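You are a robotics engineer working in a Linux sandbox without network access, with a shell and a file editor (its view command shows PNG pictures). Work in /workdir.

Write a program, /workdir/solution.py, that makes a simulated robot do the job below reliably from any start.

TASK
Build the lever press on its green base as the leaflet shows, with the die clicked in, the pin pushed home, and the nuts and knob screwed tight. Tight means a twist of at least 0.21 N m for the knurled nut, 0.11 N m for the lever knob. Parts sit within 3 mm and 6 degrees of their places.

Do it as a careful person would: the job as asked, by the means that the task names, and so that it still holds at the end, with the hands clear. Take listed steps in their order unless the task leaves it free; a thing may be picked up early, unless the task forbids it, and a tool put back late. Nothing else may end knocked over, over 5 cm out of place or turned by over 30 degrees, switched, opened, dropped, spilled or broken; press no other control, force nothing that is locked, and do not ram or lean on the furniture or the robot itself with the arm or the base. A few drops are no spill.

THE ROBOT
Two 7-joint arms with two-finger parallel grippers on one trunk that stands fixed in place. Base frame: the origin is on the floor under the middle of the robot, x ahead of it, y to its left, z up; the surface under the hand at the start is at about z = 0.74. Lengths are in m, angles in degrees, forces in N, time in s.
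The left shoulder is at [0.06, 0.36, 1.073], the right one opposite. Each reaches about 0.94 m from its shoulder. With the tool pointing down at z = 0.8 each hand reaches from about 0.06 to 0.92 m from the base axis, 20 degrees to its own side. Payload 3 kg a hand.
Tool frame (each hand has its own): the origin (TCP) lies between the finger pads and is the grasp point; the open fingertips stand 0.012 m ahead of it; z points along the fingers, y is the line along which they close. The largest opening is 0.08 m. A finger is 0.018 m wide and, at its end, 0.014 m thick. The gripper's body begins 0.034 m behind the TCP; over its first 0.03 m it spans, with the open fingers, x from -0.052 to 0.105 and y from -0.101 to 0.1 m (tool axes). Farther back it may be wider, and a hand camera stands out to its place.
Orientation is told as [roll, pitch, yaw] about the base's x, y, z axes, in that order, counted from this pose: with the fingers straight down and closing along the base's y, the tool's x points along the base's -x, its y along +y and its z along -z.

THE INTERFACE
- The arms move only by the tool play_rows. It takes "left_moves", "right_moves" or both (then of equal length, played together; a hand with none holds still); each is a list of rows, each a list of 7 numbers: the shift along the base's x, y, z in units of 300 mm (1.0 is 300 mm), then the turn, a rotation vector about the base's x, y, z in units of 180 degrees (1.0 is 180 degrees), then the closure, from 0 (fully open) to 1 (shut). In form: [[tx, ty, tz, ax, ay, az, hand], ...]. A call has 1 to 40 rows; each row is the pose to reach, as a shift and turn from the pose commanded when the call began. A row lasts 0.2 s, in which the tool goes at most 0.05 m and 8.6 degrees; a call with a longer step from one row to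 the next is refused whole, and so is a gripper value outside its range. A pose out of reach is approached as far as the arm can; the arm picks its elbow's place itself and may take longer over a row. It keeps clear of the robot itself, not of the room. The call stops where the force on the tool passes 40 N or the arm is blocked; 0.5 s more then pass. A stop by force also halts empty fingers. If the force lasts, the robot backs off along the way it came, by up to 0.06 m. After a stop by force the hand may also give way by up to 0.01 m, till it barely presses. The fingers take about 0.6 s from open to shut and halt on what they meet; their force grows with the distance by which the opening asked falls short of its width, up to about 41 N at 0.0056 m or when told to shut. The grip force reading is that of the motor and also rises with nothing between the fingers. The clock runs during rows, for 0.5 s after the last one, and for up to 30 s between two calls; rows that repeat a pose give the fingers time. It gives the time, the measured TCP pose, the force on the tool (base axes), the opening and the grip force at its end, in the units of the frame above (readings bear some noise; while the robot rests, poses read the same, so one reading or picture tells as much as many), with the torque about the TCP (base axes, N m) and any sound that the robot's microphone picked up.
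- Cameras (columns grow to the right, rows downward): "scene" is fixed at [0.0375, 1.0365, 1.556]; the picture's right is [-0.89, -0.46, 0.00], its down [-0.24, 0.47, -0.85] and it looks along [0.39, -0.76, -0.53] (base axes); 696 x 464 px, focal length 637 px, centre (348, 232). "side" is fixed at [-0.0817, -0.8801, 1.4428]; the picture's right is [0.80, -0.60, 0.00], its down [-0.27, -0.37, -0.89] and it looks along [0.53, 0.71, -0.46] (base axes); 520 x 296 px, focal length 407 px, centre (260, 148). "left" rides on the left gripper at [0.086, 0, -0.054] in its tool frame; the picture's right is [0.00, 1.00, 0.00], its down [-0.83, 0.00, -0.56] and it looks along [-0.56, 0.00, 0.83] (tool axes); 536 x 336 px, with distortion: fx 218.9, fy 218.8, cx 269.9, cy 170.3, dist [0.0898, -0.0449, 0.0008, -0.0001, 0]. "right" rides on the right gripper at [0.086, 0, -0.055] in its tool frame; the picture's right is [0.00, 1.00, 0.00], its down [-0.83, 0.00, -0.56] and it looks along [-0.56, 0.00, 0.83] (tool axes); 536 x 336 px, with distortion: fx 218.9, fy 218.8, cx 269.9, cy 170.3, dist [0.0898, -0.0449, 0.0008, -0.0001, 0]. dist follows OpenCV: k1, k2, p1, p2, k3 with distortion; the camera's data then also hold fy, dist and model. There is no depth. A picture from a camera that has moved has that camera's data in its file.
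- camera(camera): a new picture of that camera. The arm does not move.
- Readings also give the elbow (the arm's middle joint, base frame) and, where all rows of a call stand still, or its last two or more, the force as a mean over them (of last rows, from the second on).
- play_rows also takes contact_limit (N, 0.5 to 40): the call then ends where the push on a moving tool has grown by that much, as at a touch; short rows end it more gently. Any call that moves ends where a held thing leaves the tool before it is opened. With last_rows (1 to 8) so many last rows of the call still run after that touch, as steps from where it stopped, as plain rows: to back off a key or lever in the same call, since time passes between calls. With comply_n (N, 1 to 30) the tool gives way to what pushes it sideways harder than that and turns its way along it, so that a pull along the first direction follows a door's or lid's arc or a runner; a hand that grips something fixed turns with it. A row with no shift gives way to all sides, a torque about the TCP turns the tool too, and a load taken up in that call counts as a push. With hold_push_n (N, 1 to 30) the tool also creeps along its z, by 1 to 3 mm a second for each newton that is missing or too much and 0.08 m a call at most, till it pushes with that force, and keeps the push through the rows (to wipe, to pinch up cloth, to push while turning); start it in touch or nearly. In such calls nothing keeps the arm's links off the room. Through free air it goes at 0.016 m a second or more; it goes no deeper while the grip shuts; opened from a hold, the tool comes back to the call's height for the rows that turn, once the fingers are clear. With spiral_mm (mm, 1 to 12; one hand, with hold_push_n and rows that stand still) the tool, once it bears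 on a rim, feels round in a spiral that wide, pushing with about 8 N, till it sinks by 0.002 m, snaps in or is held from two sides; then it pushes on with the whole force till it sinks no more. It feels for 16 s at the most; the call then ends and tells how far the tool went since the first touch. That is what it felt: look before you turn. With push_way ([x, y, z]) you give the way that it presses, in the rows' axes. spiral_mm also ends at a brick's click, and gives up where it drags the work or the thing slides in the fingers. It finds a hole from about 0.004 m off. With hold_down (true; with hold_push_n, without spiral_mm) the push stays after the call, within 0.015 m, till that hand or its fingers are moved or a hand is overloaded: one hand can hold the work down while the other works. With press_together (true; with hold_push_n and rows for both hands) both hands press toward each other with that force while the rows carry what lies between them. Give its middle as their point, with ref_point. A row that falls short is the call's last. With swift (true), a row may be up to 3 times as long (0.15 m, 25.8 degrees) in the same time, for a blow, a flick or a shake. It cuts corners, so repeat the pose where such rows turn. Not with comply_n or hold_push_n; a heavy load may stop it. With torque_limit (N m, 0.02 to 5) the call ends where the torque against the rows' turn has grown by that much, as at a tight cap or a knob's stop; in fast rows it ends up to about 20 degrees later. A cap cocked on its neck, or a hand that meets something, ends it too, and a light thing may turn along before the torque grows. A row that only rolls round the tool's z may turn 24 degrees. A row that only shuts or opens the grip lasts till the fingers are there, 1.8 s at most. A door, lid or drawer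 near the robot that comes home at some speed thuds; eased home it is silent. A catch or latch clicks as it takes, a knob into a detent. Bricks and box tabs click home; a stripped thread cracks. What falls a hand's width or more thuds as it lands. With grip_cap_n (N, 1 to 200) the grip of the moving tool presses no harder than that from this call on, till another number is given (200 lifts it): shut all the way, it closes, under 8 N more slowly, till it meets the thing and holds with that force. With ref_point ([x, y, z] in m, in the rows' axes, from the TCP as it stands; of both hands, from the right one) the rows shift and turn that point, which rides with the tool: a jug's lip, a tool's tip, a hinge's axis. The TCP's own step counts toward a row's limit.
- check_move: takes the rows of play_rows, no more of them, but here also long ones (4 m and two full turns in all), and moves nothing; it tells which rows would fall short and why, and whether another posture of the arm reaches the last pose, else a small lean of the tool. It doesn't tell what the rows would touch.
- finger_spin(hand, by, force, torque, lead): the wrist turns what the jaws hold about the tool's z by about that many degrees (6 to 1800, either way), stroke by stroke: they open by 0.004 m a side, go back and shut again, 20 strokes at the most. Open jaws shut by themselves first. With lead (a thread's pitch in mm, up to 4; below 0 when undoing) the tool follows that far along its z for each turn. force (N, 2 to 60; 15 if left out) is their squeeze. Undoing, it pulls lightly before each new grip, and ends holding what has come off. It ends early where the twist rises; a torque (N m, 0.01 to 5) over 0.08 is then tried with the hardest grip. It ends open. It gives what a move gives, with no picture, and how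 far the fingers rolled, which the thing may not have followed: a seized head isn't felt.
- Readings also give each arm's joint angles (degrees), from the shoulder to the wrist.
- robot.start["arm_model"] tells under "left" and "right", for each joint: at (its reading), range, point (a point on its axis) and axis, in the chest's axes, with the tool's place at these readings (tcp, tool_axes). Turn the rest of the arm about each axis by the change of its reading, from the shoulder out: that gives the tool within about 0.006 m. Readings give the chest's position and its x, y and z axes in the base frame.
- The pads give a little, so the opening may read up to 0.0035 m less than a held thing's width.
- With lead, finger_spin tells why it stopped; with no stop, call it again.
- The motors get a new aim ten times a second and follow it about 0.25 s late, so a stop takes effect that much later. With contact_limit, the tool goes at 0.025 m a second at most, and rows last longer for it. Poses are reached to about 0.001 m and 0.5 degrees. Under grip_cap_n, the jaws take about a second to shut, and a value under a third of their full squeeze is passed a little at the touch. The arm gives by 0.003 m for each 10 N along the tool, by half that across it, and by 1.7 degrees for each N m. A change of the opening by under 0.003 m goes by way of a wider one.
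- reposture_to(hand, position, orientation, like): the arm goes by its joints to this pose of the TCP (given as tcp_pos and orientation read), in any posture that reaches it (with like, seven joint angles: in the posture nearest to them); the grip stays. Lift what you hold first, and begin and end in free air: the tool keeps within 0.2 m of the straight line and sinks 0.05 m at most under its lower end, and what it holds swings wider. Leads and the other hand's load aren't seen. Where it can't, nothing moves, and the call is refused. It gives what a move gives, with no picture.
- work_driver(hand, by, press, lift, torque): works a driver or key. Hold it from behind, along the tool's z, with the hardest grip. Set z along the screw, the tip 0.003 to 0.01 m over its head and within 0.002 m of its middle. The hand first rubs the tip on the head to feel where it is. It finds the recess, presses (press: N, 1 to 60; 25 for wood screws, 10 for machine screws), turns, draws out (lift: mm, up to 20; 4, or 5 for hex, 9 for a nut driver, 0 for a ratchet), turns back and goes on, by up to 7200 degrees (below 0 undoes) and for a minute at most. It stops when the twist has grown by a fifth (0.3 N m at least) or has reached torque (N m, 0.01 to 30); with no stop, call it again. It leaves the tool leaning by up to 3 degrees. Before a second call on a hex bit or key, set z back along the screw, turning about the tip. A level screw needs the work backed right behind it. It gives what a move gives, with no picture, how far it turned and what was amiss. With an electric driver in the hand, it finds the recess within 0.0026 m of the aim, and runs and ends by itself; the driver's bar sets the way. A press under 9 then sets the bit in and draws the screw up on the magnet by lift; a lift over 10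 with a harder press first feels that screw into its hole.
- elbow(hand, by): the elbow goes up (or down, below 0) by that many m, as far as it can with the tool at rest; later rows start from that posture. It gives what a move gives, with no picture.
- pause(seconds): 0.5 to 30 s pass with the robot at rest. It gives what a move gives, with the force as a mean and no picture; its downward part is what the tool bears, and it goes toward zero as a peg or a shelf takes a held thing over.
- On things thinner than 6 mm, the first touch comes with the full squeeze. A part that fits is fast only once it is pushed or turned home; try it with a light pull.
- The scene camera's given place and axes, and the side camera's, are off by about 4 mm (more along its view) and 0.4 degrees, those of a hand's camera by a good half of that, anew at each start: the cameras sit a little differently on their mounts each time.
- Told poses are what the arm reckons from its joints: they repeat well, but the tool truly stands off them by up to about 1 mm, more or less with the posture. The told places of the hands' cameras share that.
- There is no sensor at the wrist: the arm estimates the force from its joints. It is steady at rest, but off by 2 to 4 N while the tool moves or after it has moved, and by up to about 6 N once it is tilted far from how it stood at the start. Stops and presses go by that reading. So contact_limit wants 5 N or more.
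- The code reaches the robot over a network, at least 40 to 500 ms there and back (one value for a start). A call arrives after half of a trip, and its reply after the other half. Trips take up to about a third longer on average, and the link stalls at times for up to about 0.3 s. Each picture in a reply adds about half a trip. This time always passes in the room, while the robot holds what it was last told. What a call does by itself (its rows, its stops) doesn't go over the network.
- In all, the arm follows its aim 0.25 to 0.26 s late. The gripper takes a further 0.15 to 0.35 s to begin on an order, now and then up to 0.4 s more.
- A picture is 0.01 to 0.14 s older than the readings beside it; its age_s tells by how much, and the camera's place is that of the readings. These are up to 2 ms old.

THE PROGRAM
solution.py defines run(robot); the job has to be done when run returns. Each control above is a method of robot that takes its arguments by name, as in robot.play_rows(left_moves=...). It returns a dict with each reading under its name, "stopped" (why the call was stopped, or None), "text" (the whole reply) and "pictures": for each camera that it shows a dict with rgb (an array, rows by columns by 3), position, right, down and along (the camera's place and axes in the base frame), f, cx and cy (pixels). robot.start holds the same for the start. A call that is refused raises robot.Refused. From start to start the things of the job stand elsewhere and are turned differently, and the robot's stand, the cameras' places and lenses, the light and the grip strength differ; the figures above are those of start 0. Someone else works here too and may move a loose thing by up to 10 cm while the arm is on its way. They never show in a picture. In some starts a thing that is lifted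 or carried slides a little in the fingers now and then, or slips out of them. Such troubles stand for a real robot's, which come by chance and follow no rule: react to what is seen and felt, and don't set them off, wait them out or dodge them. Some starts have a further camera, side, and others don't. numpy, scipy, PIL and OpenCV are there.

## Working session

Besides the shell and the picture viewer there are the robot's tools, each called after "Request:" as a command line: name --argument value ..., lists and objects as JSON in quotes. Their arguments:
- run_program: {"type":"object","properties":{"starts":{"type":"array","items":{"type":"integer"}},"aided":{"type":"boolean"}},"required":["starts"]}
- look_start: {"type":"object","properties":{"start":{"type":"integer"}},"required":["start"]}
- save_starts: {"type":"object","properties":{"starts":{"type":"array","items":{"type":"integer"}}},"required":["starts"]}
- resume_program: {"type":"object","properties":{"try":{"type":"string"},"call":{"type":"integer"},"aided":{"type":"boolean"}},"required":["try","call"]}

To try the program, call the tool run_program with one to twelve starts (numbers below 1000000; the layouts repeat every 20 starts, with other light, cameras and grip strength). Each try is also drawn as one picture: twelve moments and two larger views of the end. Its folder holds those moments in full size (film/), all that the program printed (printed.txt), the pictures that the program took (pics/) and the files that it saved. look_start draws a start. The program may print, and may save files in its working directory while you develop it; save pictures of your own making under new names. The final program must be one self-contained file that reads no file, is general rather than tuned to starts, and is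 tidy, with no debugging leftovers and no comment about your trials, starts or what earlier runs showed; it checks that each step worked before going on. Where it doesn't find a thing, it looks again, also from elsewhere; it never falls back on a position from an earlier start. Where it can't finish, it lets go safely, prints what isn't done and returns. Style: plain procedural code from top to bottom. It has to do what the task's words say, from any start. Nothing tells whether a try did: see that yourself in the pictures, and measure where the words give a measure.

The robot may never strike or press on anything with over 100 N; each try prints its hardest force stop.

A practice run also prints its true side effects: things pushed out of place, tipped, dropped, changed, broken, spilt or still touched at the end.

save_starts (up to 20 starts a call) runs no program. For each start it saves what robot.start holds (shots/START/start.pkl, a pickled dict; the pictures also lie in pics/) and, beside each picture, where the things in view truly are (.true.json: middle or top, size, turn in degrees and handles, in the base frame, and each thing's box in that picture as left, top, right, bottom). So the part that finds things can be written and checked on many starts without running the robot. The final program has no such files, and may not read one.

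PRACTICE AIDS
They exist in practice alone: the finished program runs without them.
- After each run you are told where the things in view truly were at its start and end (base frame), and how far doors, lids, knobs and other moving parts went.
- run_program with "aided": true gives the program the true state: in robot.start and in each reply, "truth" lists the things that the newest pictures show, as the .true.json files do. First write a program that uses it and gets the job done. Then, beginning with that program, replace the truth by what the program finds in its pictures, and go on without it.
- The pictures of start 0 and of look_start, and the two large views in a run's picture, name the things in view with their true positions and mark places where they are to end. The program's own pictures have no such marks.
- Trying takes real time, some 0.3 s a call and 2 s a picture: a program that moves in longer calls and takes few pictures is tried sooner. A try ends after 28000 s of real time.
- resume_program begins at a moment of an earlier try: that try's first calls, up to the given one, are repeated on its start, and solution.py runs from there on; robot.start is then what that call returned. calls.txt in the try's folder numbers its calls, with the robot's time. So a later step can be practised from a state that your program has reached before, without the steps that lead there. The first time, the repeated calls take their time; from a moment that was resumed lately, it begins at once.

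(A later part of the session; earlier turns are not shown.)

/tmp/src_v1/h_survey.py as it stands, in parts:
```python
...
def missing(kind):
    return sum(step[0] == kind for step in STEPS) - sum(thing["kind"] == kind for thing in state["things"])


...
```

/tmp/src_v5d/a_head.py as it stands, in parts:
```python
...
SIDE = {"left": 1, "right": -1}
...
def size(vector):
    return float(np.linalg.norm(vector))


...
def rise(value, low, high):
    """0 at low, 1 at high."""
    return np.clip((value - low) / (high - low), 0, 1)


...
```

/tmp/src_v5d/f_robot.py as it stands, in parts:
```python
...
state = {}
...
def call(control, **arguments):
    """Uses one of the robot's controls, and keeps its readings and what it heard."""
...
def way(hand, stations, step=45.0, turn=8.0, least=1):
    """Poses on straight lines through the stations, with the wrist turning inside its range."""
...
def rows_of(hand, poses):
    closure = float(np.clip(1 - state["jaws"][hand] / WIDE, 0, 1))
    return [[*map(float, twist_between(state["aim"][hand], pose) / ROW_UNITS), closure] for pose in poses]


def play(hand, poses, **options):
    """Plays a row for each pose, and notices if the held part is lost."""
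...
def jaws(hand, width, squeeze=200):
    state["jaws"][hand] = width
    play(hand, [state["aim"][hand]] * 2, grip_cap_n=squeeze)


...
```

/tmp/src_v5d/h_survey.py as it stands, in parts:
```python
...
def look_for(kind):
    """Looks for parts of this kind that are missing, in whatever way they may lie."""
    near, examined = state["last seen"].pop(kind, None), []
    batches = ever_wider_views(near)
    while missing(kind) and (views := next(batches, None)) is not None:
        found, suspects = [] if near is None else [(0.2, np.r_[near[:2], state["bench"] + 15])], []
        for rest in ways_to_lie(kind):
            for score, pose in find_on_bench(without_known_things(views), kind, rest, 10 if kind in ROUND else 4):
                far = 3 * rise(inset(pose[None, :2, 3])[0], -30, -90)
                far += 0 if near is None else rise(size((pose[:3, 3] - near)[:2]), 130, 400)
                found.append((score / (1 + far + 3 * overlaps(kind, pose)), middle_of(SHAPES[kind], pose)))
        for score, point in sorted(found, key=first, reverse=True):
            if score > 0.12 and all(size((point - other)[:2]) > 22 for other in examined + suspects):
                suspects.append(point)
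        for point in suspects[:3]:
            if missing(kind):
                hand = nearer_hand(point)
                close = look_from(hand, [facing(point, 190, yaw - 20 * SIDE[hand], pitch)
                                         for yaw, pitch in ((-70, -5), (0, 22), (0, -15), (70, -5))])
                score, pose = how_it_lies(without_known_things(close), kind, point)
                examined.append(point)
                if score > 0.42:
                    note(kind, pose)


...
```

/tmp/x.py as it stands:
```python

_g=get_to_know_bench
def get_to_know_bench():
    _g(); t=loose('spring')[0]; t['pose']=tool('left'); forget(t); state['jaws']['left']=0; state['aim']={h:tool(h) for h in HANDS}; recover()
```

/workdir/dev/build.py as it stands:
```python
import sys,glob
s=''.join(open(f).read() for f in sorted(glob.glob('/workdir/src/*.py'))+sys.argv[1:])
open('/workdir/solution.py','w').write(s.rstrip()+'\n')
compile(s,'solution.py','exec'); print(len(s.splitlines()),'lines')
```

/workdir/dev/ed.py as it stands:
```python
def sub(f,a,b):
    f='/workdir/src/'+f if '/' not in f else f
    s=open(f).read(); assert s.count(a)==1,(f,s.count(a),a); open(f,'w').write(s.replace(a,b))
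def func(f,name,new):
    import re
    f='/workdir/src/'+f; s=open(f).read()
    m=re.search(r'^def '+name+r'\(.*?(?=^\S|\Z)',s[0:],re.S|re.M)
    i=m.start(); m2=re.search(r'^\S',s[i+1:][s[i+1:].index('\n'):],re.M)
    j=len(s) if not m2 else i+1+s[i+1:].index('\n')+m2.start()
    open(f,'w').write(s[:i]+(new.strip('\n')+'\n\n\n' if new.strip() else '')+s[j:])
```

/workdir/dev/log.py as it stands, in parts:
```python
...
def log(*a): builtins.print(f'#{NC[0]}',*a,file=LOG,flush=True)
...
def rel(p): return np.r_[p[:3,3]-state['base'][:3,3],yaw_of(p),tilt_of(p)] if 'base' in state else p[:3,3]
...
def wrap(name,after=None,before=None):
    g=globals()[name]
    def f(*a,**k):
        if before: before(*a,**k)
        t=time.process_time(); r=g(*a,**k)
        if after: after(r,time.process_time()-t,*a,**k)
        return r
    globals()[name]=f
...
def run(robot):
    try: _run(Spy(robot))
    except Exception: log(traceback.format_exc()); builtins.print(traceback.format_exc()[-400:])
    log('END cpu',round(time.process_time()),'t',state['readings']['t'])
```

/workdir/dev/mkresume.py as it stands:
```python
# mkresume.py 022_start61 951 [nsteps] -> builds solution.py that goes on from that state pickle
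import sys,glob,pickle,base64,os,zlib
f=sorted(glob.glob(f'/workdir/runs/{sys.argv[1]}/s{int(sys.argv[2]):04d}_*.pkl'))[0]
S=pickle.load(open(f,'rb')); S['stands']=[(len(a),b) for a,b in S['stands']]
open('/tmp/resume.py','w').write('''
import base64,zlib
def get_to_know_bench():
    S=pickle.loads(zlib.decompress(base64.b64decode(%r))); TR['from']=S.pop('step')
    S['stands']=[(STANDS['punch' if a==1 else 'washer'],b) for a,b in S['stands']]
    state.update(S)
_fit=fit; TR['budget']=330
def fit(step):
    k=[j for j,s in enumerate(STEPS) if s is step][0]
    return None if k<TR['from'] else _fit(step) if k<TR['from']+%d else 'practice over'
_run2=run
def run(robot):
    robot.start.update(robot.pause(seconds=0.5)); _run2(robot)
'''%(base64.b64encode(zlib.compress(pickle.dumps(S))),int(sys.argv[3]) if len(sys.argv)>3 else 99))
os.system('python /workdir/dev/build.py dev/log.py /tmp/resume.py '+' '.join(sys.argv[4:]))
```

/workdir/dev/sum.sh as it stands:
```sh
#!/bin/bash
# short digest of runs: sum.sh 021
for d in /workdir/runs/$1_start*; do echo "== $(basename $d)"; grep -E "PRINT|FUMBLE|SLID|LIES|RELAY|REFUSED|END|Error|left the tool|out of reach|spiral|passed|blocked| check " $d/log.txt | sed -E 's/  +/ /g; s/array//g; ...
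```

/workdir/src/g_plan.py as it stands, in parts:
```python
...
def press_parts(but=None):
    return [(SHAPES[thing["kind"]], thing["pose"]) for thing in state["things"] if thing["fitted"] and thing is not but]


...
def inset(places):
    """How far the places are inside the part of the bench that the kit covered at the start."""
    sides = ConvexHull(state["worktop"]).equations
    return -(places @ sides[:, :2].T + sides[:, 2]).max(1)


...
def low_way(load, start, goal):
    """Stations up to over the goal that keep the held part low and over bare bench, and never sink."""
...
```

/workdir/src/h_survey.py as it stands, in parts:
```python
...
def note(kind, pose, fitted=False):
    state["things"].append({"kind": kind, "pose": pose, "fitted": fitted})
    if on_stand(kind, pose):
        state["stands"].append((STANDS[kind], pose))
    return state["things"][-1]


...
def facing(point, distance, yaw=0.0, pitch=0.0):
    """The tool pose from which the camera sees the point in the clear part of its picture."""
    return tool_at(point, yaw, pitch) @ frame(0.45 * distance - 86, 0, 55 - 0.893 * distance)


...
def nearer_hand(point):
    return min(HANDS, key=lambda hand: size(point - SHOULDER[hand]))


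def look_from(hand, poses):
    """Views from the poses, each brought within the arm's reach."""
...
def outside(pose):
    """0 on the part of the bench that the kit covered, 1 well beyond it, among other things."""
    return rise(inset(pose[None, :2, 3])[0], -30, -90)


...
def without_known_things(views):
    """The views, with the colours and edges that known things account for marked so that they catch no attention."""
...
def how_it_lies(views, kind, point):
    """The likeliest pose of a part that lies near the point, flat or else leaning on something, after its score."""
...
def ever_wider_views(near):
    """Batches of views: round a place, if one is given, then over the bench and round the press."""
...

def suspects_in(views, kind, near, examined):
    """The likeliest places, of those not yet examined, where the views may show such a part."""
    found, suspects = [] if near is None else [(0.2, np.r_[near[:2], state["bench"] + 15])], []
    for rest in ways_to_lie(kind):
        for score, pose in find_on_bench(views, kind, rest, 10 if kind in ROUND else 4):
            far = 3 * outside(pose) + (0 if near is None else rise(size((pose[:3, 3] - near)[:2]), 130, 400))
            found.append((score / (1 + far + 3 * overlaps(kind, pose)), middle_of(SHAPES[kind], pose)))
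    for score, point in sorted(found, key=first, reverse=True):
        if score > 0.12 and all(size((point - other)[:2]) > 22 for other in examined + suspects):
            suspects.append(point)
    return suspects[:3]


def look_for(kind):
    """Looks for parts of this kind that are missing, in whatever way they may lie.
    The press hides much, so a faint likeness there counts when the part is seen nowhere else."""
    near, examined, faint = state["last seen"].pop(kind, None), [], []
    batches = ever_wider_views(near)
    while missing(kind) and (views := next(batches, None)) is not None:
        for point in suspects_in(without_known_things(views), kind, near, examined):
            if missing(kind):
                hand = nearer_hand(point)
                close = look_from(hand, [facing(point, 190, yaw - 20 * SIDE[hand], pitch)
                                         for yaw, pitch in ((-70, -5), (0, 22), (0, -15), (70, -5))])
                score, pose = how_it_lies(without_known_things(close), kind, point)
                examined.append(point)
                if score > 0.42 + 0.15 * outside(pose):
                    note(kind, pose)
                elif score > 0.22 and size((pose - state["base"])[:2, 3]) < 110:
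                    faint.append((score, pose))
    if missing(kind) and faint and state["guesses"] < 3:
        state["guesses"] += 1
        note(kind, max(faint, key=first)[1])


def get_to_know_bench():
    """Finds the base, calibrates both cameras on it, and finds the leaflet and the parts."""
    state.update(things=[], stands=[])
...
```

```bash
cd /workdir && cat > /tmp/e.py <<'E'
exec(open('/workdir/dev/ed.py').read())
func('h_survey.py','look_for','''
def look_for(kind):
    """Looks for parts of this kind that are missing, in whatever way they may lie. The press hides much,
    so a faint likeness there is taken as a guess; before every third guess the whole bench is searched."""
    near, examined, faint = state["last seen"].pop(kind, None), [], []
    batches = ever_wider_views(near)
    while missing(kind) and (views := next(batches, None)) is not None:
        for point in suspects_in(without_known_things(views), kind, near, examined):
            if missing(kind):
                hand = nearer_hand(point)
                close = look_from(hand, [facing(point, 190, yaw - 20 * SIDE[hand], pitch)
                                         for yaw, pitch in ((-70, -5), (0, 22), (0, -15), (70, -5))])
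                score, pose = how_it_lies(without_known_things(close), kind, point)
                examined.append(point)
                if score > 0.42 + 0.1 * rise(inset(pose[None, :2, 3])[0], 0, -40):
                    note(kind, pose)
                elif score > 0.27 and size((pose - state["base"])[:2, 3]) < 110:
                    faint.append((score, pose))
        if faint and state["guesses"] % 3 < 2:
            break
    if faint and missing(kind):
        state["guesses"] += 1
        note(kind, max(faint, key=first)[1])
''')
func('h_survey.py','outside','')
sub('h_survey.py','''            far = 3 * outside(pose) + (0 if near is None else rise(size((pose[:3, 3] - near)[:2]), 130, 400))
''','''            far = 3 * rise(inset(pose[None, :2, 3])[0], -30, -90)
            far += 0 if near is None else rise(size((pose[:3, 3] - near)[:2]), 130, 400)
''')
sub('h_survey.py','''        if score > 0.12 and all(size((point - other)[:2]) > 22 for other in examined + suspects):
''','''        if score > least and all(size((point - other)[:2]) > 22 for other in examined + suspects):
''')
sub('h_survey.py','''def suspects_in(views, kind, near, examined):''','''def suspects_in(views, kind, near, examined, least):''')
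sub('h_survey.py','''    batches = ever_wider_views(near)
    while missing(kind) and (views := next(batches, None)) is not None:
        for point in suspects_in(without_known_things(views), kind, near, examined):
''','''    for k, views in enumerate(ever_wider_views(near) if missing(kind) else []):
        for point in suspects_in(without_known_things(views), kind, near, examined, 0.12 - 0.01 * k):
''')
sub('h_survey.py','''        if faint and state["guesses"] % 3 < 2:
''','''        if not missing(kind) or (faint and state["guesses"] % 3 < 2):
''')
E
python /tmp/e.py; sed -n '/^def without_known/,/^def get_to/p' src/h_survey.py; python dev/mkresume.py 036_start128 227 1 /tmp/x.py
```

```text
def without_known_things(views):
    """The views, with the colours and edges that known things account for marked so that they catch no attention."""
    shapes = dict(SHAPES, base=PILLARS + LABEL)
    for view in views:
        edges = np.ones_like(view["mask"])
        for thing in state["things"]:
            kind, pose = thing["kind"], thing["pose"]
            if (inv(view["pose"]) @ pose)[2, 3] > 110:
                view["unexplained"] = view["unexplained"] * (1 - cover_of(view, shapes[kind], pose, 1))
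                if thing["fitted"]:
                    for pixel in project(view, outline(view, SHAPES[kind], pose, press_parts(thing))[0]):
                        cv2.circle(edges, pixel.round().astype(int), 2, 0.5, -1)
        view["slopes"] = view["slopes"] * edges[..., None]
    return views


def how_it_lies(views, kind, point):
    """The likeliest pose of a part that lies near the point, flat or else leaning on something, after its score."""
    shape, poses, results = SHAPES[kind], [], [(0.0, 0.0, frame(*point))]
    span = np.ptp(corners_of(shape), axis=0).max() / 2 + 30
    levels = (0, 14) if size(point[:2] - state["base"][:2, 3]) < 110 else (0,)
    leaning = [shifted(resting(kind, pitch, roll, lean), UP * (state["bench"] + level)) for level in levels
               for pitch, roll, _ in RESTS[kind] for lean in (-48, -35, -22, -10, 10, 22, 35, 48)]
    for rests, twists, doubt in ((ways_to_lie(kind), freedom(1, 1, 0.3, yaw=1), 0), (leaning, freedom(*[3] * 6), 0.1)):
        if max(results, key=first)[0] > 0.72:
            break
        found = [item for rest in rests for item in find(views, kind, rest, point[:2] - span, point[:2] + span, 2)]
        found.sort(key=lambda item: item[0] - 0.1 * overlaps(kind, item[1]), reverse=True)
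        poses += [pose for _, pose in found[:4 + 2 * len(levels)]]
        for pose in poses:
            seen, others, middle = visible_shape(kind, pose), neighbours(pose), middle_of(shape, pose)
            if doubt:
                tipped = [twisted(pose, np.r_[0, 0, 0, tip], middle) for tip in shift_grid(4, 4)]
                pose = search(views, seen, tipped, shift_grid(9, 1.5, np.eye(3)), others)[0]
            pose, score = refine(views, seen, pose, twists, others, (5, 4, 3, 2, 1.5), middle)
            score += coil_score(views, kind, pose, others)
            score = score * rise(colour_score(views, seen, pose), -0.3, 0.4) - doubt - overlaps(kind, pose)
            blank_side_up = kind == "die" and tilt_of(pose) > 135
            results.append((score - 0.16 * blank_side_up, score, pose))
    return max(results, key=first)[1:]


def ever_wider_views(near):
    """Batches of views: round a place, if one is given, then over the bench and round the press."""
    base = state["base"]
    if near is not None:
        yield look_from(nearer_hand(near), [overhead(near[0] + x, near[1] + y)
                                            for x, y in ((-90, -60), (-90, 60), (20, 60), (20, -60))])
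    for hand in HANDS:
        yield sweep(hand, base)
    for hand in HANDS:
        yield look_from(hand, [facing(apply(base, (0, 0, 20)), 250, yaw, -15) for yaw in (-70, 0, 70)])
    for hand in HANDS:
        yield sweep(hand, base, (-240, -150, -60, 30), (30, 190, 350), 25)


def suspects_in(views, kind, near, examined, least):
    """The likeliest places, of those not yet examined, where the views may show such a part."""
    found, suspects = [] if near is None else [(0.2, np.r_[near[:2], state["bench"] + 15])], []
    for rest in ways_to_lie(kind):
        for score, pose in find_on_bench(views, kind, rest, 10 if kind in ROUND else 4):
            far = 3 * rise(inset(pose[None, :2, 3])[0], -30, -90)
            far += 0 if near is None else rise(size((pose[:3, 3] - near)[:2]), 130, 400)
            found.append((score / (1 + far + 3 * overlaps(kind, pose)), middle_of(SHAPES[kind], pose)))
    for score, point in sorted(found, key=first, reverse=True):
        if score > least and all(size((point - other)[:2]) > 22 for other in examined + suspects):
            suspects.append(point)
    return suspects[:3]


def look_for(kind):
    """Looks for parts of this kind that are missing, in whatever way they may lie. The press hides much,
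    so a faint likeness there is taken as a guess; before every third guess the whole bench is searched."""
    near, examined, faint = state["last seen"].pop(kind, None), [], []
    for k, views in enumerate(ever_wider_views(near) if missing(kind) else []):
        for point in suspects_in(without_known_things(views), kind, near, examined, 0.12 - 0.01 * k):
            if missing(kind):
                hand = nearer_hand(point)
                close = look_from(hand, [facing(point, 190, yaw - 20 * SIDE[hand], pitch)
                                         for yaw, pitch in ((-70, -5), (0, 22), (0, -15), (70, -5))])
                score, pose = how_it_lies(without_known_things(close), kind, point)
                examined.append(point)
                if score > 0.42 + 0.1 * rise(inset(pose[None, :2, 3])[0], 0, -40):
                    note(kind, pose)
                elif score > 0.27 and size((pose - state["base"])[:2, 3]) < 110:
                    faint.append((score, pose))
        if not missing(kind) or (faint and state["guesses"] % 3 < 2):
            break
    if faint and missing(kind):
        state["guesses"] += 1
        note(kind, max(faint, key=first)[1])


def get_to_know_bench():
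1937 lines
```

Request:
resume_program --try "036_start128" --call 240 --aided true

```text
start 128: the program ran to its end; ended at 529 s after 51 calls; force stops 0; side effects: none; picture: runs/038_start128/film.png
truly, at the start (base frame, m): spring seat middle [0.521, 0.076, 0.744], turned 67.0 degrees; return spring middle [0.423, 0.159, 0.757], turned -88.0 degrees; rubber buffer middle [0.723, 0.236, 0.746], turned 72.0 degrees; thick washer middle [0.498, 0.021, 0.76], turned -111.0 degrees; spring seat middle [0.53, 0.468, 0.744], turned 95.0 degrees; return spring middle [0.442, 0.45, 0.757], turned 88.0 degrees; rubber buffer middle [0.733, 0.19, 0.746], turned -120.0 degrees; thick washer middle [0.48, -0.025, 0.76], turned -111.0 degrees; slide bar middle [0.571, 0.372, 0.747], turned -25.0 degrees; punch middle [0.519, 0.247, 0.78], turned -120.0 degrees; press bridge middle [0.6, -0.073, 0.765], turned -121.0 degrees; press lever middle [0.698, -0.197, 0.75], turned -92.0 degrees; pivot pin middle [0.532, 0.141, 0.747], turned -75.0 degrees; nest die middle [0.447, 0.245, 0.75], turned 77.0 degrees; knurled nut middle [0.467, -0.302, 0.748], turned -105.0 degrees; knurled nut middle [0.724, -0.07, 0.748], turned 5.0 degrees
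truly, at the end (base frame, m): spring seat middle [0.645, 0.092, 0.758], turned 77.0 degrees; return spring middle [0.645, 0.188, 0.779], turned -79.0 degrees; rubber buffer middle [0.723, 0.236, 0.746], turned 72.0 degrees; thick washer middle [0.498, 0.021, 0.76], turned -111.0 degrees; spring seat middle [0.645, 0.188, 0.758], turned 82.0 degrees; return spring middle [0.644, 0.092, 0.779], turned 18.0 degrees; rubber buffer middle [0.733, 0.19, 0.746], turned -120.0 degrees; thick washer middle [0.48, -0.025, 0.76], turned -111.0 degrees; slide bar middle [0.571, 0.372, 0.747], turned -25.0 degrees; punch middle [0.519, 0.247, 0.78], turned -120.0 degrees; press bridge middle [0.6, -0.073, 0.765], turned -121.0 degrees; press lever middle [0.698, -0.197, 0.75], turned -92.0 degrees; pivot pin middle [0.532, 0.141, 0.747], turned -75.0 degrees; nest die middle [0.645, 0.14, 0.758], turned 59.0 degrees; knurled nut middle [0.467, -0.302, 0.748], turned -105.0 degrees; knurled nut middle [0.724, -0.07, 0.748], turned 5.0 degrees
#50 Stopped: practice over. Not fitted: bar, buffer, buffer, punch, bridge, washer, washer, nut, nut, lever, p
```

```bash
cd /workdir && rm -rf /tmp/src_v6a && cp -r src /tmp/src_v6a && cat > dev/neardrop2.py <<'E'

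# ======== practice only: drops early parts over the press
TR['budget']=1300; TR['until']=time.time()+2400; rng=np.random.default_rng()
DROPS={k:rng.random()<p for k,p in enumerate([.3,.25,.25,.3,.3,.45,.3,.3,.55,.5,.4,.4,.7]+[0]*5)}
_carry=carry
def carry(goal):
    load=state['load']; hand,kind=load['hand'],load['thing']['kind']; n=len(press_parts())-1
    if DROPS.get(n) and size((goal-state['base'])[:2,3])<70:
        DROPS[n]=False
        poses=way(hand,[state['aim'][hand],*low_way(load,state['aim'][hand],goal)],28); poses+=poses[-1:]*4
        k=int(rng.choice([j for j in range(len(poses)-3) if 4<size((poses[j+2]-goal)[:2,3])<65])); a=max(k-10,0)
        for j in range(0,a,20): play(hand,poses[j:min(j+20,a)])
        rows=rows_of(hand,poses[a:k+4])
        for r in rows[-4:]: r[6]=1-(load['grip']['width']+8)/80
        call('play_rows',**{hand+'_moves':rows}); state['aim'][hand]=poses[k+3]
        log('FUMBLE',kind,rel(poses[k+2]))
        jaws(hand,0)
    _carry(goal)
def screw_tight(*a): raise RuntimeError('practice over')
wrap('shove',lambda r,t,th: log('PRINT shove',r,rel(th['pose'])))
E
sed -i 's/builtins.print(traceback.format_exc()\[-400:\])/builtins.print(traceback.format_exc()[-60:])/' dev/log.py; python dev/build.py dev/log.py dev/neardrop2.py
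```

```text
1940 lines
```

Request:
run_program --starts '[15,16,17,18,19,7]' --aided true

```text
start 15: the program ran to its end; ended at 1683 s after 754 calls; force stops 0; side effects: none; picture: runs/039_start15/film.png
truly, at the start (base frame, m): spring seat middle [0.755, 0.129, 0.744], turned 33.0 degrees; return spring middle [0.527, -0.158, 0.757], turned 48.0 degrees; rubber buffer middle [0.672, 0.171, 0.746], turned 33.0 degrees; thick washer middle [0.575, -0.207, 0.76], turned -82.0 degrees; spring seat middle [0.506, -0.203, 0.744], turned -4.0 degrees; return spring middle [0.593, 0.233, 0.757], turned -9.0 degrees; rubber buffer middle [0.776, 0.269, 0.746], turned 10.0 degrees; thick washer middle [0.581, -0.256, 0.76], turned -82.0 degrees; slide bar middle [0.503, 0.196, 0.747], turned 86.0 degrees; punch middle [0.567, 0.09, 0.78], turned -119.0 degrees; press bridge middle [0.697, -0.205, 0.765], turned 131.0 degrees; press lever middle [0.702, -0.334, 0.75], turned 71.0 degrees; pivot pin middle [0.468, -0.058, 0.747], turned -51.0 degrees; nest die middle [0.564, 0.31, 0.75], turned -118.0 degrees; knurled nut middle [0.468, -0.294, 0.748], turned 128.0 degrees; knurled nut middle [0.546, -0.081, 0.748], turned -65.0 degrees
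truly, at the end (base frame, m): spring seat middle [0.645, -0.058, 0.758], turned -22.0 degrees; return spring middle [0.645, 0.038, 0.779], turned 64.0 degrees; rubber buffer middle [0.645, 0.038, 0.816], turned 38.0 degrees; thick washer middle [0.575, -0.207, 0.76], turned -82.0 degrees; spring seat middle [0.645, 0.038, 0.758], turned -9.0 degrees; return spring middle [0.645, -0.058, 0.779], turned -42.0 degrees; rubber buffer middle [0.645, -0.058, 0.816], turned 18.0 degrees; thick washer middle [0.581, -0.256, 0.76], turned -82.0 degrees; slide bar middle [0.645, -0.011, 0.803], turned 90.0 degrees; punch middle [0.645, -0.011, 0.82], turned -50.0 degrees; press bridge middle [0.431, -0.007, 0.765], turned -19.0 degrees; press lever middle [0.702, -0.334, 0.75], turned 71.0 degrees; pivot pin middle [0.467, -0.067, 0.747], turned -27.0 degrees; nest die middle [0.645, -0.01, 0.758], turned -140.0 degrees; knurled nut middle [0.468, -0.294, 0.748], turned 128.0 degrees; knurled nut middle [0.546, -0.081, 0.748], turned -65.0 degrees
^^^^^^^^^^^^^^^^^^^^^^^^^^^^^^^^^
RuntimeError: call budget

start 16: the program ran to its end; ended at 1984 s after 973 calls; force stops 0; side effects: press nut is still touched; picture: runs/039_start16/film.png
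truly, at the start (base frame, m): spring seat middle [0.688, 0.267, 0.744], turned 123.0 degrees; return spring middle [0.724, 0.418, 0.757], turned 95.0 degrees; rubber buffer middle [0.378, 0.102, 0.746], turned 166.0 degrees; thick washer middle [0.476, -0.065, 0.76], turned -105.0 degrees; spring seat middle [0.488, 0.127, 0.744], turned 32.0 degrees; return spring middle [0.634, 0.317, 0.757], turned 135.0 degrees; rubber buffer middle [0.482, 0.23, 0.746], turned 88.0 degrees; thick washer middle [0.462, -0.113, 0.76], turned -105.0 degrees; slide bar middle [0.504, 0.422, 0.747], turned 15.0 degrees; punch middle [0.524, 0.324, 0.78], turned -116.0 degrees; press bridge middle [0.659, -0.102, 0.765], turned 154.0 degrees; press lever middle [0.593, -0.194, 0.75], turned 93.0 degrees; pivot pin middle [0.464, 0.062, 0.747], turned -56.0 degrees; nest die middle [0.444, 0.274, 0.75], turned -103.0 degrees; knurled nut middle [0.718, 0.019, 0.748], turned -135.0 degrees; knurled nut middle [0.362, -0.205, 0.748], turned 130.0 degrees
truly, at the end (base frame, m): spring seat middle [0.595, 0.092, 0.758], turned -120.0 degrees; return spring middle [0.596, 0.187, 0.779], turned 98.0 degrees; rubber buffer middle [0.595, 0.092, 0.816], turned 168.0 degrees; thick washer middle [0.595, 0.092, 0.84], turned 128.0 degrees; spring seat middle [0.595, 0.188, 0.758], turned 21.0 degrees; return spring middle [0.595, 0.092, 0.779], turned 121.0 degrees; rubber buffer middle [0.595, 0.188, 0.816], turned 101.0 degrees; thick washer middle [0.595, 0.188, 0.84], turned -87.0 degrees; slide bar middle [0.595, 0.141, 0.803], turned -90.0 degrees; punch middle [0.595, 0.141, 0.82], turned -134.0 degrees; press bridge middle [0.612, 0.141, 0.847], turned -90.0 degrees; press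 lever middle [0.593, -0.194, 0.75], turned 93.0 degrees; pivot pin middle [0.554, -0.013, 0.747], turned -60.0 degrees; nest die middle [0.595, 0.14, 0.758], turned -139.0 degrees; knurled nut middle [0.718, 0.019, 0.748], turned -135.0 degrees; knurled nut middle [0.595, 0.188, 0.856], turned 37.0 degrees
^^^^^^^^^^^^^^^^^^^^^^^^^^^^^^^
RuntimeError: practice over

start 17: the program ran to its end; ended at 1537 s after 756 calls; force stops 0; side effects: press nut is still touched; picture: runs/039_start17/film.png
truly, at the start (base frame, m): spring seat middle [0.435, 0.123, 0.744], turned 0.0 degrees; return spring middle [0.248, -0.043, 0.757], turned 41.0 degrees; rubber buffer middle [0.349, 0.381, 0.746], turned -85.0 degrees; thick washer middle [0.334, -0.13, 0.76], turned -112.0 degrees; spring seat middle [0.615, 0.317, 0.744], turned -105.0 degrees; return spring middle [0.306, 0.269, 0.757], turned 114.0 degrees; rubber buffer middle [0.557, 0.199, 0.746], turned 164.0 degrees; thick washer middle [0.315, -0.177, 0.76], turned -112.0 degrees; slide bar middle [0.423, 0.271, 0.747], turned 46.0 degrees; punch middle [0.329, 0.112, 0.78], turned -64.0 degrees; press bridge middle [0.556, -0.1, 0.765], turned -168.0 degrees; press lever middle [0.515, -0.226, 0.75], turned -102.0 degrees; pivot pin middle [0.328, 0.007, 0.747], turned -95.0 degrees; nest die middle [0.514, 0.276, 0.75], turned 8.0 degrees; knurled nut middle [0.32, -0.319, 0.748], turned 44.0 degrees; knurled nut middle [0.583, 0.048, 0.748], turned 53.0 degrees
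truly, at the end (base frame, m): spring seat middle [0.495, -0.008, 0.758], turned -18.0 degrees; return spring middle [0.494, 0.088, 0.779], turned 40.0 degrees; rubber buffer middle [0.495, -0.008, 0.816], turned -5.0 degrees; thick washer middle [0.495, 0.088, 0.84], turned -87.0 degrees; spring seat middle [0.495, 0.088, 0.758], turned -112.0 degrees; return spring middle [0.494, -0.009, 0.779], turned 100.0 degrees; rubber buffer middle [0.495, 0.087, 0.816], turned -174.0 degrees; thick washer middle [0.495, -0.008, 0.84], turned 78.0 degrees; slide bar middle [0.495, 0.039, 0.803], turned 90.0 degrees; punch middle [0.495, 0.039, 0.82], turned -121.0 degrees; press bridge middle [0.512, 0.04, 0.847], turned -90.0 degrees; press lever middle [0.515, -0.226, 0.75], turned -102.0 degrees; pivot pin middle [0.328, 0.007, 0.747], turned -95.0 degrees; nest die middle [0.495, 0.04, 0.758], turned -16.0 degrees; knurled nut middle [0.495, 0.088, 0.856], turned -58.0 degrees; knurled nut middle [0.361, 0.06, 0.748], turned -49.0 degrees
^^^^^^^^^^^^^^^^^^^^^^^^^^^^^^^
RuntimeError: practice over

start 18: the program ran to its end; ended at 1082 s after 594 calls; force stops 0; side effects: press nut is still touched; picture: runs/039_start18/film.png
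truly, at the start (base frame, m): spring seat middle [0.562, 0.038, 0.744], turned -38.0 degrees; return spring middle [0.456, 0.063, 0.757], turned -55.0 degrees; rubber buffer middle [0.518, 0.38, 0.746], turned 42.0 degrees; thick washer middle [0.519, -0.057, 0.76], turned -89.0 degrees; spring seat middle [0.457, 0.156, 0.744], turned 162.0 degrees; return spring middle [0.433, 0.257, 0.757], turned -52.0 degrees; rubber buffer middle [0.451, 0.423, 0.746], turned 142.0 degrees; thick washer middle [0.52, -0.107, 0.76], turned -89.0 degrees; slide bar middle [0.68, 0.254, 0.747], turned -28.0 degrees; punch middle [0.534, 0.124, 0.78], turned -117.0 degrees; press bridge middle [0.633, -0.089, 0.765], turned -179.0 degrees; press lever middle [0.741, -0.234, 0.75], turned 134.0 degrees; pivot pin middle [0.487, 0.007, 0.747], turned -59.0 degrees; nest die middle [0.548, 0.244, 0.75], turned -139.0 degrees; knurled nut middle [0.785, 0.007, 0.748], turned 97.0 degrees; knurled nut middle [0.528, -0.22, 0.748], turned 2.0 degrees
truly, at the end (base frame, m): spring seat middle [0.645, 0.138, 0.758], turned -62.0 degrees; return spring middle [0.645, 0.138, 0.779], turned -12.0 degrees; rubber buffer middle [0.645, 0.042, 0.816], turned 96.0 degrees; thick washer middle [0.645, 0.138, 0.84], turned -80.0 degrees; spring seat middle [0.645, 0.042, 0.758], turned -180.0 degrees; return spring middle [0.644, 0.041, 0.779], turned -63.0 degrees; rubber buffer middle [0.645, 0.138, 0.816], turned 144.0 degrees; thick washer middle [0.645, 0.042, 0.84], turned -114.0 degrees; slide bar middle [0.645, 0.09, 0.803], turned -90.0 degrees; punch middle [0.645, 0.09, 0.82], turned -124.0 degrees; press bridge middle [0.662, 0.09, 0.846], turned -90.0 degrees; press lever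 middle [0.741, -0.234, 0.75], turned 134.0 degrees; pivot pin middle [0.487, 0.007, 0.747], turned -59.0 degrees; nest die middle [0.645, 0.09, 0.758], turned 146.0 degrees; knurled nut middle [0.785, 0.007, 0.748], turned 97.0 degrees; knurled nut middle [0.645, 0.138, 0.856], turned -95.0 degrees
^^^^^^^^^^^^^^^^^^^^^^^^^^^^^^^
RuntimeError: practice over

start 19: the program ran to its end; ended at 2478 s after 1273 calls; force stops 0; side effects: press buffer on the floor; picture: runs/039_start19/film.png
truly, at the start (base frame, m): spring seat middle [0.762, 0.299, 0.744], turned -103.0 degrees; return spring middle [0.716, 0.234, 0.757], turned -32.0 degrees; rubber buffer middle [0.634, -0.034, 0.746], turned 149.0 degrees; thick washer middle [0.534, -0.043, 0.76], turned -88.0 degrees; spring seat middle [0.761, 0.382, 0.744], turned -139.0 degrees; return spring middle [0.471, 0.313, 0.757], turned 112.0 degrees; rubber buffer middle [0.798, 0.166, 0.746], turned 108.0 degrees; thick washer middle [0.536, -0.093, 0.76], turned -88.0 degrees; slide bar middle [0.66, 0.312, 0.747], turned 97.0 degrees; punch middle [0.499, 0.079, 0.78], turned -66.0 degrees; press bridge middle [0.731, -0.097, 0.765], turned 180.0 degrees; press lever middle [0.804, -0.197, 0.75], turned 71.0 degrees; pivot pin middle [0.549, 0.181, 0.747], turned -99.0 degrees; nest die middle [0.842, 0.331, 0.75], turned 159.0 degrees; knurled nut middle [0.787, 0.033, 0.748], turned -45.0 degrees; knurled nut middle [0.594, -0.185, 0.748], turned 15.0 degrees
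truly, at the end (base frame, m): spring seat middle [0.695, 0.138, 0.758], turned -122.0 degrees; return spring middle [0.694, 0.138, 0.779], turned 29.0 degrees; rubber buffer middle [-0.703, 0.951, 0.01], turned -180.0 degrees; thick washer middle [0.534, -0.043, 0.76], turned -88.0 degrees; spring seat middle [0.695, 0.042, 0.758], turned 130.0 degrees; return spring middle [0.695, 0.042, 0.779], turned 124.0 degrees; rubber buffer middle [0.695, 0.137, 0.816], turned 66.0 degrees; thick washer middle [0.536, -0.093, 0.76], turned -88.0 degrees; slide bar middle [0.695, 0.09, 0.803], turned 90.0 degrees; punch middle [0.499, 0.079, 0.78], turned -66.0 degrees; press bridge middle [0.731, -0.097, 0.765], turned 180.0 degrees; press lever middle [0.804, -0.197, 0.75], turned 71.0 degrees; pivot pin middle [0.549, 0.181, 0.747], turned -99.0 degrees; nest die middle [0.695, 0.09, 0.758], turned 105.0 degrees; knurled nut middle [0.582, 0.319, 0.748], turned -75.0 degrees; knurled nut middle [0.594, -0.185, 0.748], turned 15.0 degrees
#1273 Stopped: the buffer was not found. Not fitted: buffer, punch, bridge, washer, washer, nut, nut, lever, pin, knob

start 7: the program ran to its end; ended at 2842 s after 1300 calls; force stops 1, the hardest at 40 N; side effects: none; picture: runs/039_start7/film.png
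truly, at the start (base frame, m): spring seat middle [0.57, -0.034, 0.744], turned 3.0 degrees; return spring middle [0.293, 0.254, 0.757], turned 18.0 degrees; rubber buffer middle [0.377, -0.165, 0.746], turned -93.0 degrees; thick washer middle [0.396, -0.227, 0.76], turned -91.0 degrees; spring seat middle [0.625, 0.083, 0.744], turned 54.0 degrees; return spring middle [0.33, 0.126, 0.757], turned -66.0 degrees; rubber buffer middle [0.53, 0.208, 0.746], turned 81.0 degrees; thick washer middle [0.396, -0.277, 0.76], turned -91.0 degrees; slide bar middle [0.501, 0.099, 0.747], turned 124.0 degrees; punch middle [0.391, -0.004, 0.78], turned -104.0 degrees; press bridge middle [0.578, -0.26, 0.765], turned 15.0 degrees; press lever middle [0.343, -0.397, 0.75], turned 80.0 degrees; pivot pin middle [0.334, -0.026, 0.747], turned -114.0 degrees; nest die middle [0.387, 0.159, 0.75], turned -137.0 degrees; knurled nut middle [0.547, -0.365, 0.748], turned 3.0 degrees; knurled nut middle [0.453, -0.241, 0.748], turned 108.0 degrees
truly, at the end (base frame, m): spring seat middle [0.495, -0.108, 0.758], turned 50.0 degrees; return spring middle [0.495, -0.108, 0.779], turned 7.0 degrees; rubber buffer middle [0.495, -0.108, 0.816], turned -148.0 degrees; thick washer middle [0.495, -0.012, 0.84], turned -79.0 degrees; spring seat middle [0.495, -0.012, 0.758], turned -145.0 degrees; return spring middle [0.494, -0.013, 0.779], turned -79.0 degrees; thick washer middle [0.495, -0.108, 0.84], turned -105.0 degrees; slide bar middle [0.495, -0.06, 0.803], turned 90.0 degrees; punch middle [0.495, -0.06, 0.82], turned -57.0 degrees; press bridge middle [0.512, -0.059, 0.846], turned -90.0 degrees; press lever middle [0.343, -0.397, 0.75], turned 80.0 degrees; pivot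 pin middle [0.334, -0.026, 0.747], turned -114.0 degrees; nest die middle [0.495, -0.06, 0.758], turned -150.0 degrees; knurled nut middle [0.504, -0.075, 0.848], turned 44.0 degrees; knurled nut middle [0.453, -0.241, 0.748], turned 108.0 degrees; lever knob middle [0.306, -0.228, 0.757], turned 100.0 degrees
^^^^^^^^^^^^^^^^^^^^^^^^^^^^^^^^^
RuntimeError: call budget
```

```bash
cd /workdir; bash dev/sum.sh 039 400 | grep -v -E " check |slipped out|heard: thud|left the tool" | sed -E 's/4 views at \[[^]]*\] score//; s/\.[0-9]([],) ])/\1/g; s/\.([], ])/\1/g; s/, / /g; s/\[ /[/g; s/ +\]/]/g; s/[()]//g; s/PRINT (Trying again: )?//; s/  +/ /g' | cut -c1-125 > /tmp/d.txt; awk '/== 039_start15/,/== 039_start19/' /tmp/d.txt
```

```text
== 039_start15
#87 FUMBLE die [11 21 140 -57 180]
#126 LIES die 0.74 [32 64 24] [-0 0] 0 [[32 64 25 -139 0]] 1 s
#162 FUMBLE seat [18 63 134 -38 180]
#199 LIES seat 0.81 [44 130 3] [0 0] 0 [[44 130 5 27 0] [-139 -193 5 -4 0]] 1 s
#233 FUMBLE seat [11 -3 132 -60 179]
#272 LIES seat 0.65 [22 45 22] [5 21] 3 [[22 45 23 36 22] [0 48 19 -10 0]] 18 s
#303 FUMBLE spring [-11 91 75 -53 179]
#340 LIES spring 0.95 [-21 134 17] [0 0] 0 [[-118 -148 18 48 0] [-23 134 18 -18 0]] 2 s
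#417 FUMBLE buffer [31 92 113 -38 179]
#454 LIES buffer 0.87 [40 104 6] [-0 0] 0 [[27 181 7 33 0] [40 104 7 0 0]] 1 s
#523 LIES buffer 0.86 [39 105 6] [0 0] 0 [[0 48 77 38 0] [39 105 7 -30 0]] 1 s
#555 FUMBLE punch [-38 49 146 -49 180]
#592 LIES punch 0.52 [-133 72 6] [-169 90] 1 [[-134 74 8 102 90]] 15 s
#624 PLAN bridge right RELAY cost 3 pick [38 -208 40 41 180] put [-110 224 40 90 180] 
#654 FUMBLE bridge [22 18 165 -7 180]
#693 LIES bridge 0.14 [-62 -15 33] [-177 90] 2 [[-214 3 26 -19 0]] 280 s
#706 LIES bridge 0.20 [-29 -22 43] [-0 90] 1 [[-214 3 26 -19 0]] 292 s
#719 LIES bridge 0.16 [-39 -0 42] [0 90] 1 [[-214 3 26 -19 0]] 303 s
#754 LIES bridge 0.78 [-214 2 25] [71 0] 0 [[-214 3 26 -19 0]] 35 s
 if NC[0]>TR.get'budget',2800 or time.time>TR.get'until',9e99: raise RuntimeError'call budget'
RuntimeError: call budget
#755 END cpu 1251 t 1682.1
== 039_start16
#90 FUMBLE die [-24 9 85 57 179]
#129 LIES die 0.81 [-66 19 10] [0 0] 0 [[-66 20 11 -122 0]] 2 s
#176 LIES die 0.85 [-128 40 10] [-0 0] 0 [[-127 41 11 -127 0]] 1 s
#212 FUMBLE seat [14 51 133 -45 179]
#250 LIES seat 0.76 [14 202 12] [-157 90] 1 [[15 203 13 112 90] [-107 -13 5 32 0]] 1 s
#271 PLAN seat left RELAY cost 23 pick [6 198 13 -157 180] put [-121 -6 13 -60 180] 
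#311 LIES seat 0.72 [-125 1 12] [-58 90] 1 [[-125 2 13 -150 90] [0 48 19 21 0]] 10 s
#365 LIES seat 0.73 [-28 -28 26] [20 90] 1 [[-28 -28 27 -68 90] [0 48 19 21 0]] 1 s
#415 LIES seat 0.79 [-67 -49 4] [-0 0] 0 [[-67 -48 5 -71 0] [0 48 19 21 0]] 1 s
#480 PLAN bar left RELAY cost 11 pick [-69 287 15 14 168] put [73 242 15 -30 168] 
#507 FUMBLE bar [9 45 134 -79 179]
#544 LIES bar 0.93 [8 140 7] [-86 0] 0 [[9 141 8 4 0]] 9 s
#545 PLAN bar left RELAY cost 9 pick [30 141 14 3 174] put [73 242 15 -30 174] 
#608 LIES bar 0.95 [35 162 7] [-141 0] 0 [[36 164 8 -51 0]] 10 s
#693 PLAN pin left RELAY cost 18 pick [-121 -93 13 -55 180] put [-32 -170 13 -60 180] 
#741 FUMBLE washer [-9 26 156 -47 179]
#778 LIES washer 0.19 [6 21 20] [-0 0] 0 [[-26 -21 18 -109 0] [-133 -253 21 -105 0]] 16 s
#808 LIES washer 0.42 [-266 10 10] [179 103] 3 [[-26 -21 18 -109 0] [-133 -253 21 -105 0]] 8 s
#821 LIES washer 0.33 [176 -114 19] [0 64] 3 [[-26 -21 18 -109 0] [-133 -253 21 -105 0]] 8 s
#833 LIES washer 0.00 [169 -30 27] [-0 0] 0 [[-26 -21 18 -109 0] [-133 -253 21 -105 0]] 9 s
#865 LIES washer 0.59 [-26 -22 16] [0 0] 0 [[-26 -21 18 -109 0] [-133 -253 21 -105 0]] 16 s
#890 PLAN washer right RELAY cost 36 pick [-26 -22 31 -179 131] put [-161 -35 16 92 144] 
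#903 SLID washer [0 0 -0 -0 0] near [0 0 -0 -0] scores 0.48 0.46 w 20 [-0 0 -0] 12
#931 LIES washer 0.87 [-163 -33 2] [0 0] 0 [[-162 -33 3 162 0] [0 48 101 -87 5]] 1 s
 def screw_tight*a: raise RuntimeError'practice over'
RuntimeError: practice over
#973 END cpu 344 t 1983.5
== 039_start17
#110 LIES spring 1.09 [-247 -83 17] [-0 0] 0 [[-247 -83 17 41 0] [-189 229 17 114 0]] 1 s
#286 FUMBLE buffer [-14 0 133 73 173]
#324 LIES buffer 0.84 [-65 28 6] [0 0] 0 [[-65 28 6 -107 0] [-0 47 76 -174 0]] 2 s
#359 FUMBLE punch [-20 9 136 57 179]
#397 LIES punch 0.52 [-40 16 48] [0 0] 0 [[-40 16 48 -73 0]] 25 s
#419 PLAN nut right RELAY cost 7 pick [88 8 17 158 180] put [-104 -0 17 32 180] 
#449 FUMBLE bridge [59 -46 165 -13 179]
#487 LIES bridge 0.71 [109 -70 31] [8 90] 1 [[109 -71 31 -81 90]] 227 s
#488 PLAN bridge right RELAY cost 21 pick [91 -73 49 98 179] put [-72 248 48 60 180] 
#531 LIES bridge 0.82 [-56 240 31] [-29 90] 1 [[-57 240 31 -120 90]] 31 s
#532 PLAN bridge left RELAY cost 10 pick [-43 232 16 -29 138] put [51 212 41 -90 144] 
#573 LIES bridge 0.84 [51 234 24] [-89 0] 0 [[51 234 25 -180 0]] 30 s
#627 FUMBLE washer [-32 -79 121 -79 179]
#665 LIES washer 0.87 [-46 -97 2] [0 0] 0 [[-0 48 100 -87 6] [-46 -97 2 102 180]] 2 s
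#697 FUMBLE nut [-41 28 126 -41 180]
#735 LIES nut 0.86 [-134 20 8] [-0 0] 0 [[-175 -359 8 44 0] [-134 20 8 -49 0]] 2 s
 def screw_tight*a: raise RuntimeError'practice over'
RuntimeError: practice over
#756 END cpu 660 t 1536.5
== 039_start18
#80 the die is not where it was seen
#115 LIES die 0.82 [-175 199 10] [-0 0] 0 [[-175 199 10 -144 0]] 1 s
#127 FUMBLE die [-14 16 137 -53 179]
#164 LIES die 0.76 [-43 50 24] [-0 0] 0 [[-43 50 24 176 0]] 1 s
#310 FUMBLE buffer [-20 88 113 -22 179]
#347 LIES buffer 0.88 [-29 106 6] [0 0] 0 [[-29 106 6 48 0] [-194 333 6 142 0]] 2 s
#419 FUMBLE bridge [43 -55 165 -11 179]
#458 LIES bridge 0.80 [75 -213 25] [-126 0] 0 [[75 -214 25 144 0]] 33 s
#514 FUMBLE washer [-27 -80 126 50 180]
#553 LIES washer 0.80 [-42 -96 2] [0 0] 0 [[-0 48 100 -80 6] [-42 -97 2 -90 0]] 2 s
 def screw_tight*a: raise RuntimeError'practice over'
RuntimeError: practice over
#594 END cpu 308 t 1081.5
== 039_start19
```

```bash
cd /workdir && awk '/== 039_start19/,/== xx/' /tmp/d.txt | grep -v -E "LIES buffer 0.[012]"
```

```text
== 039_start19
#109 FUMBLE seat [17 68 132 -50 180]
#146 LIES seat 0.81 [36 140 3] [-0 0] 0 [[67 209 4 -103 0] [37 140 4 -170 0]] 1 s
#189 the spring is not where it was seen
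#224 LIES spring 1.01 [10 170 16] [0 0] 0 [[11 170 17 77 0] [-224 223 17 112 0]] 1 s
#267 PLAN nut left RELAY cost 6 pick [91 -56 17 -28 174] put [-114 229 17 -58 174] 
#294 FUMBLE bar [-7 44 134 -88 179]
#331 LIES bar 0.95 [-112 17 6] [1 0] 0 [[-113 17 7 91 180]] 10 s
#332 PLAN bar left RELAY cost 11 pick [-113 39 14 -88 180] put [-1 264 15 -30 180] 
#370 LIES bar 0.95 [14 246 6] [-107 0] 0 [[15 247 7 163 180]] 9 s
#382 SLID bar [-0 -0 3 0 0] near [-0 -0 3 0] scores 0.71 0.71 w 31 [-0 0 -0] 180
#401 FUMBLE buffer [-15 5 132 -63 179]
#552 LIES buffer 0.44 [-27 -465 11] [-169 90] 1 [[-1398 861 -730 -180 90] [103 76 6 108 0]] 9 s
#666 LIES buffer 0.48 [-28 -463 11] [-170 90] 1 [[-1398 861 -730 -180 90] [103 76 6 108 0]] 6 s
#811 LIES buffer 0.42 [30 -528 10] [-157 90] 1 [[-1398 861 -730 -180 90] [103 76 6 108 0]] 9 s
#1013 LIES buffer 0.43 [-27 -464 11] [-170 90] 1 [[-1398 861 -730 -180 90] [0 47 76 66 0]] 10 s
#1101 LIES buffer 0.41 [-28 -464 11] [-167 90] 1 [[-1398 861 -730 -180 90] [0 47 76 66 0]] 9 s
#1270 LIES buffer 0.43 [30 -529 10] [-155 90] 1 [[-1398 861 -730 -180 90] [0 47 76 66 0]] 10 s
#1273 Stopped: the buffer was not found Not fitted: buffer punch bridge washer washer nut nut lever pin knob
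#1273 END cpu 429 t 2477.8
== 039_start7
#112 FUMBLE seat [37 74 132 -43 179]
#149 LIES seat 0.77 [79 124 3] [0 0] 0 [[75 27 4 3 0] [79 125 4 -180 0]] 1 s
#284 FUMBLE buffer [-39 -66 132 -70 180]
#323 LIES buffer 0.72 [-59 -42 11] [168 38] 3 [[-60 -42 11 83 142] [0 49 76 62 0]] 19 s
#325 PLAN buffer left RELAY cost 24 pick [-63 -41 20 -9 158] put [-103 183 15 -58 162] 
#366 LIES buffer 0.82 [-96 196 10] [-118 90] 1 [[-96 198 10 -27 90] [0 49 76 62 0]] 1 s
#368 PLAN buffer left RELAY cost 15 pick [-92 202 16 61 132] put [-9 131 16 -118 156] 
#410 LIES buffer 0.88 [-6 134 5] [0 0] 0 [[-7 135 6 -137 180] [0 49 76 62 0]] 1 s
#454 FUMBLE punch [-41 22 135 52 180]
#491 LIES punch 0.51 [-41 23 48] [-0 0] 0 [[-41 24 48 -108 0]] 25 s
#566 FUMBLE washer [-22 -85 121 -79 180]
#604 LIES washer 0.83 [-30 -99 2] [0 0] 0 [[0 49 100 -79 5] [-30 -98 2 -99 0]] 1 s
#606 PLAN washer left RELAY cost 15 pick [-30 -99 15 -82 168] put [-67 136 13 -58 180] 
#648 LIES washer 0.81 [-67 135 2] [0 0] 0 [[0 49 100 -79 5] [-67 136 2 -75 0]] 1 s
#681 FUMBLE nut [3 25 160 76 179]
#718 LIES nut 0.20 [31 12 22] [0 180] 2 [[9 -14 108 44 52] [-42 -180 8 108 0]] 13 s
#731 LIES nut 0.00 [174 168 35] [-0 0] 0 [[9 -14 108 44 52] [-42 -180 8 108 0]] 15 s
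#762 LIES nut 0.26 [55 -35 27] [-176 90] 1 [[9 -14 108 44 52] [-42 -180 8 108 0]] 30 s
#775 LIES nut 0.26 [55 -32 27] [-167 90] 1 [[9 -14 108 44 52] [-42 -180 8 108 0]] 18 s
#806 LIES nut 0.00 [171 145 30] [-0 0] 0 [[9 -14 108 44 52] [-42 -180 8 108 0]] 16 s
#829 LIES nut 0.11 [-293 -264 13] [-90 90] 1 [[9 -14 108 44 52] [-42 -180 8 108 0]] 7 s
#842 LIES nut 0.00 [189 -26 30] [-0 0] 0 [[9 -14 108 44 52] [-42 -180 8 108 0]] 15 s
#855 LIES nut 0.00 [176 64 30] [-0 0] 0 [[9 -14 108 44 52] [-42 -180 8 108 0]] 15 s
#879 LIES nut 0.00 [74 -188 30] [-0 0] 0 [[9 -14 108 44 52] [-42 -180 8 108 0]] 1 s
#930 LIES nut 0.12 [-296 -223 13] [-73 90] 1 [[9 -14 108 44 52] [-42 -180 8 108 0]] 8 s
#943 LIES nut 0.13 [55 -65 27] [12 90] 1 [[9 -14 108 44 52] [-42 -180 8 108 0]] 21 s
#956 LIES nut 0.00 [-249 -257 35] [-0 0] 0 [[9 -14 108 44 52] [-42 -180 8 108 0]] 1 s
#1000 play r 11 {} t 2182 [228 -420 160] [-0 -15 20] Mz -0.08 w 80 0 stopped in row 11 right hand: the force on the tool pass
#1000 the right hand was stopped
#1034 LIES nut 0.24 [55 -21 27] [1 90] 1 [[9 -14 108 44 52] [-42 -180 8 108 0]] 31 s
#1048 LIES nut 0.00 [167 165 35] [-0 0] 0 [[9 -14 108 44 52] [-42 -180 8 108 0]] 15 s
#1061 LIES nut 0.00 [23 -91 16] [-0 0] 0 [[9 -14 108 44 52] [-42 -180 8 108 0]] 1 s
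#1092 LIES nut 0.00 [172 143 35] [-0 0] 0 [[9 -14 108 44 52] [-42 -180 8 108 0]] 16 s
#1115 LIES nut 0.00 [190 -27 30] [-0 0] 0 [[9 -14 108 44 52] [-42 -180 8 108 0]] 15 s
#1129 LIES nut 0.00 [176 63 30] [-0 0] 0 [[9 -14 108 44 52] [-42 -180 8 108 0]] 15 s
#1153 LIES nut 0.00 [88 -218 16] [-0 0] 0 [[9 -14 108 44 52] [-42 -180 8 108 0]] 1 s
#1166 LIES nut 0.00 [225 191 35] [-0 0] 0 [[9 -14 108 44 52] [-42 -180 8 108 0]] 16 s
#1216 LIES nut 0.13 [-296 -224 13] [-72 90] 1 [[9 -14 108 44 52] [-42 -180 8 108 0]] 9 s
#1230 LIES nut 0.04 [-297 -245 27] [-179 90] 1 [[9 -14 108 44 52] [-42 -180 8 108 0]] 2 s
#1245 LIES nut 0.14 [44 -67 27] [179 90] 1 [[9 -14 108 44 52] [-42 -180 8 108 0]] 13 s
#1293 LIES nut 0.29 [252 -413 13] [-170 90] 1 [[9 -14 108 44 52] [-42 -180 8 108 0]] 17 s
 if NC[0]>TR.get'budget',2800 or time.time>TR.get'until',9e99: raise RuntimeError'call budget'
RuntimeError: call budget
#1301 END cpu 645 t 2841.3
```

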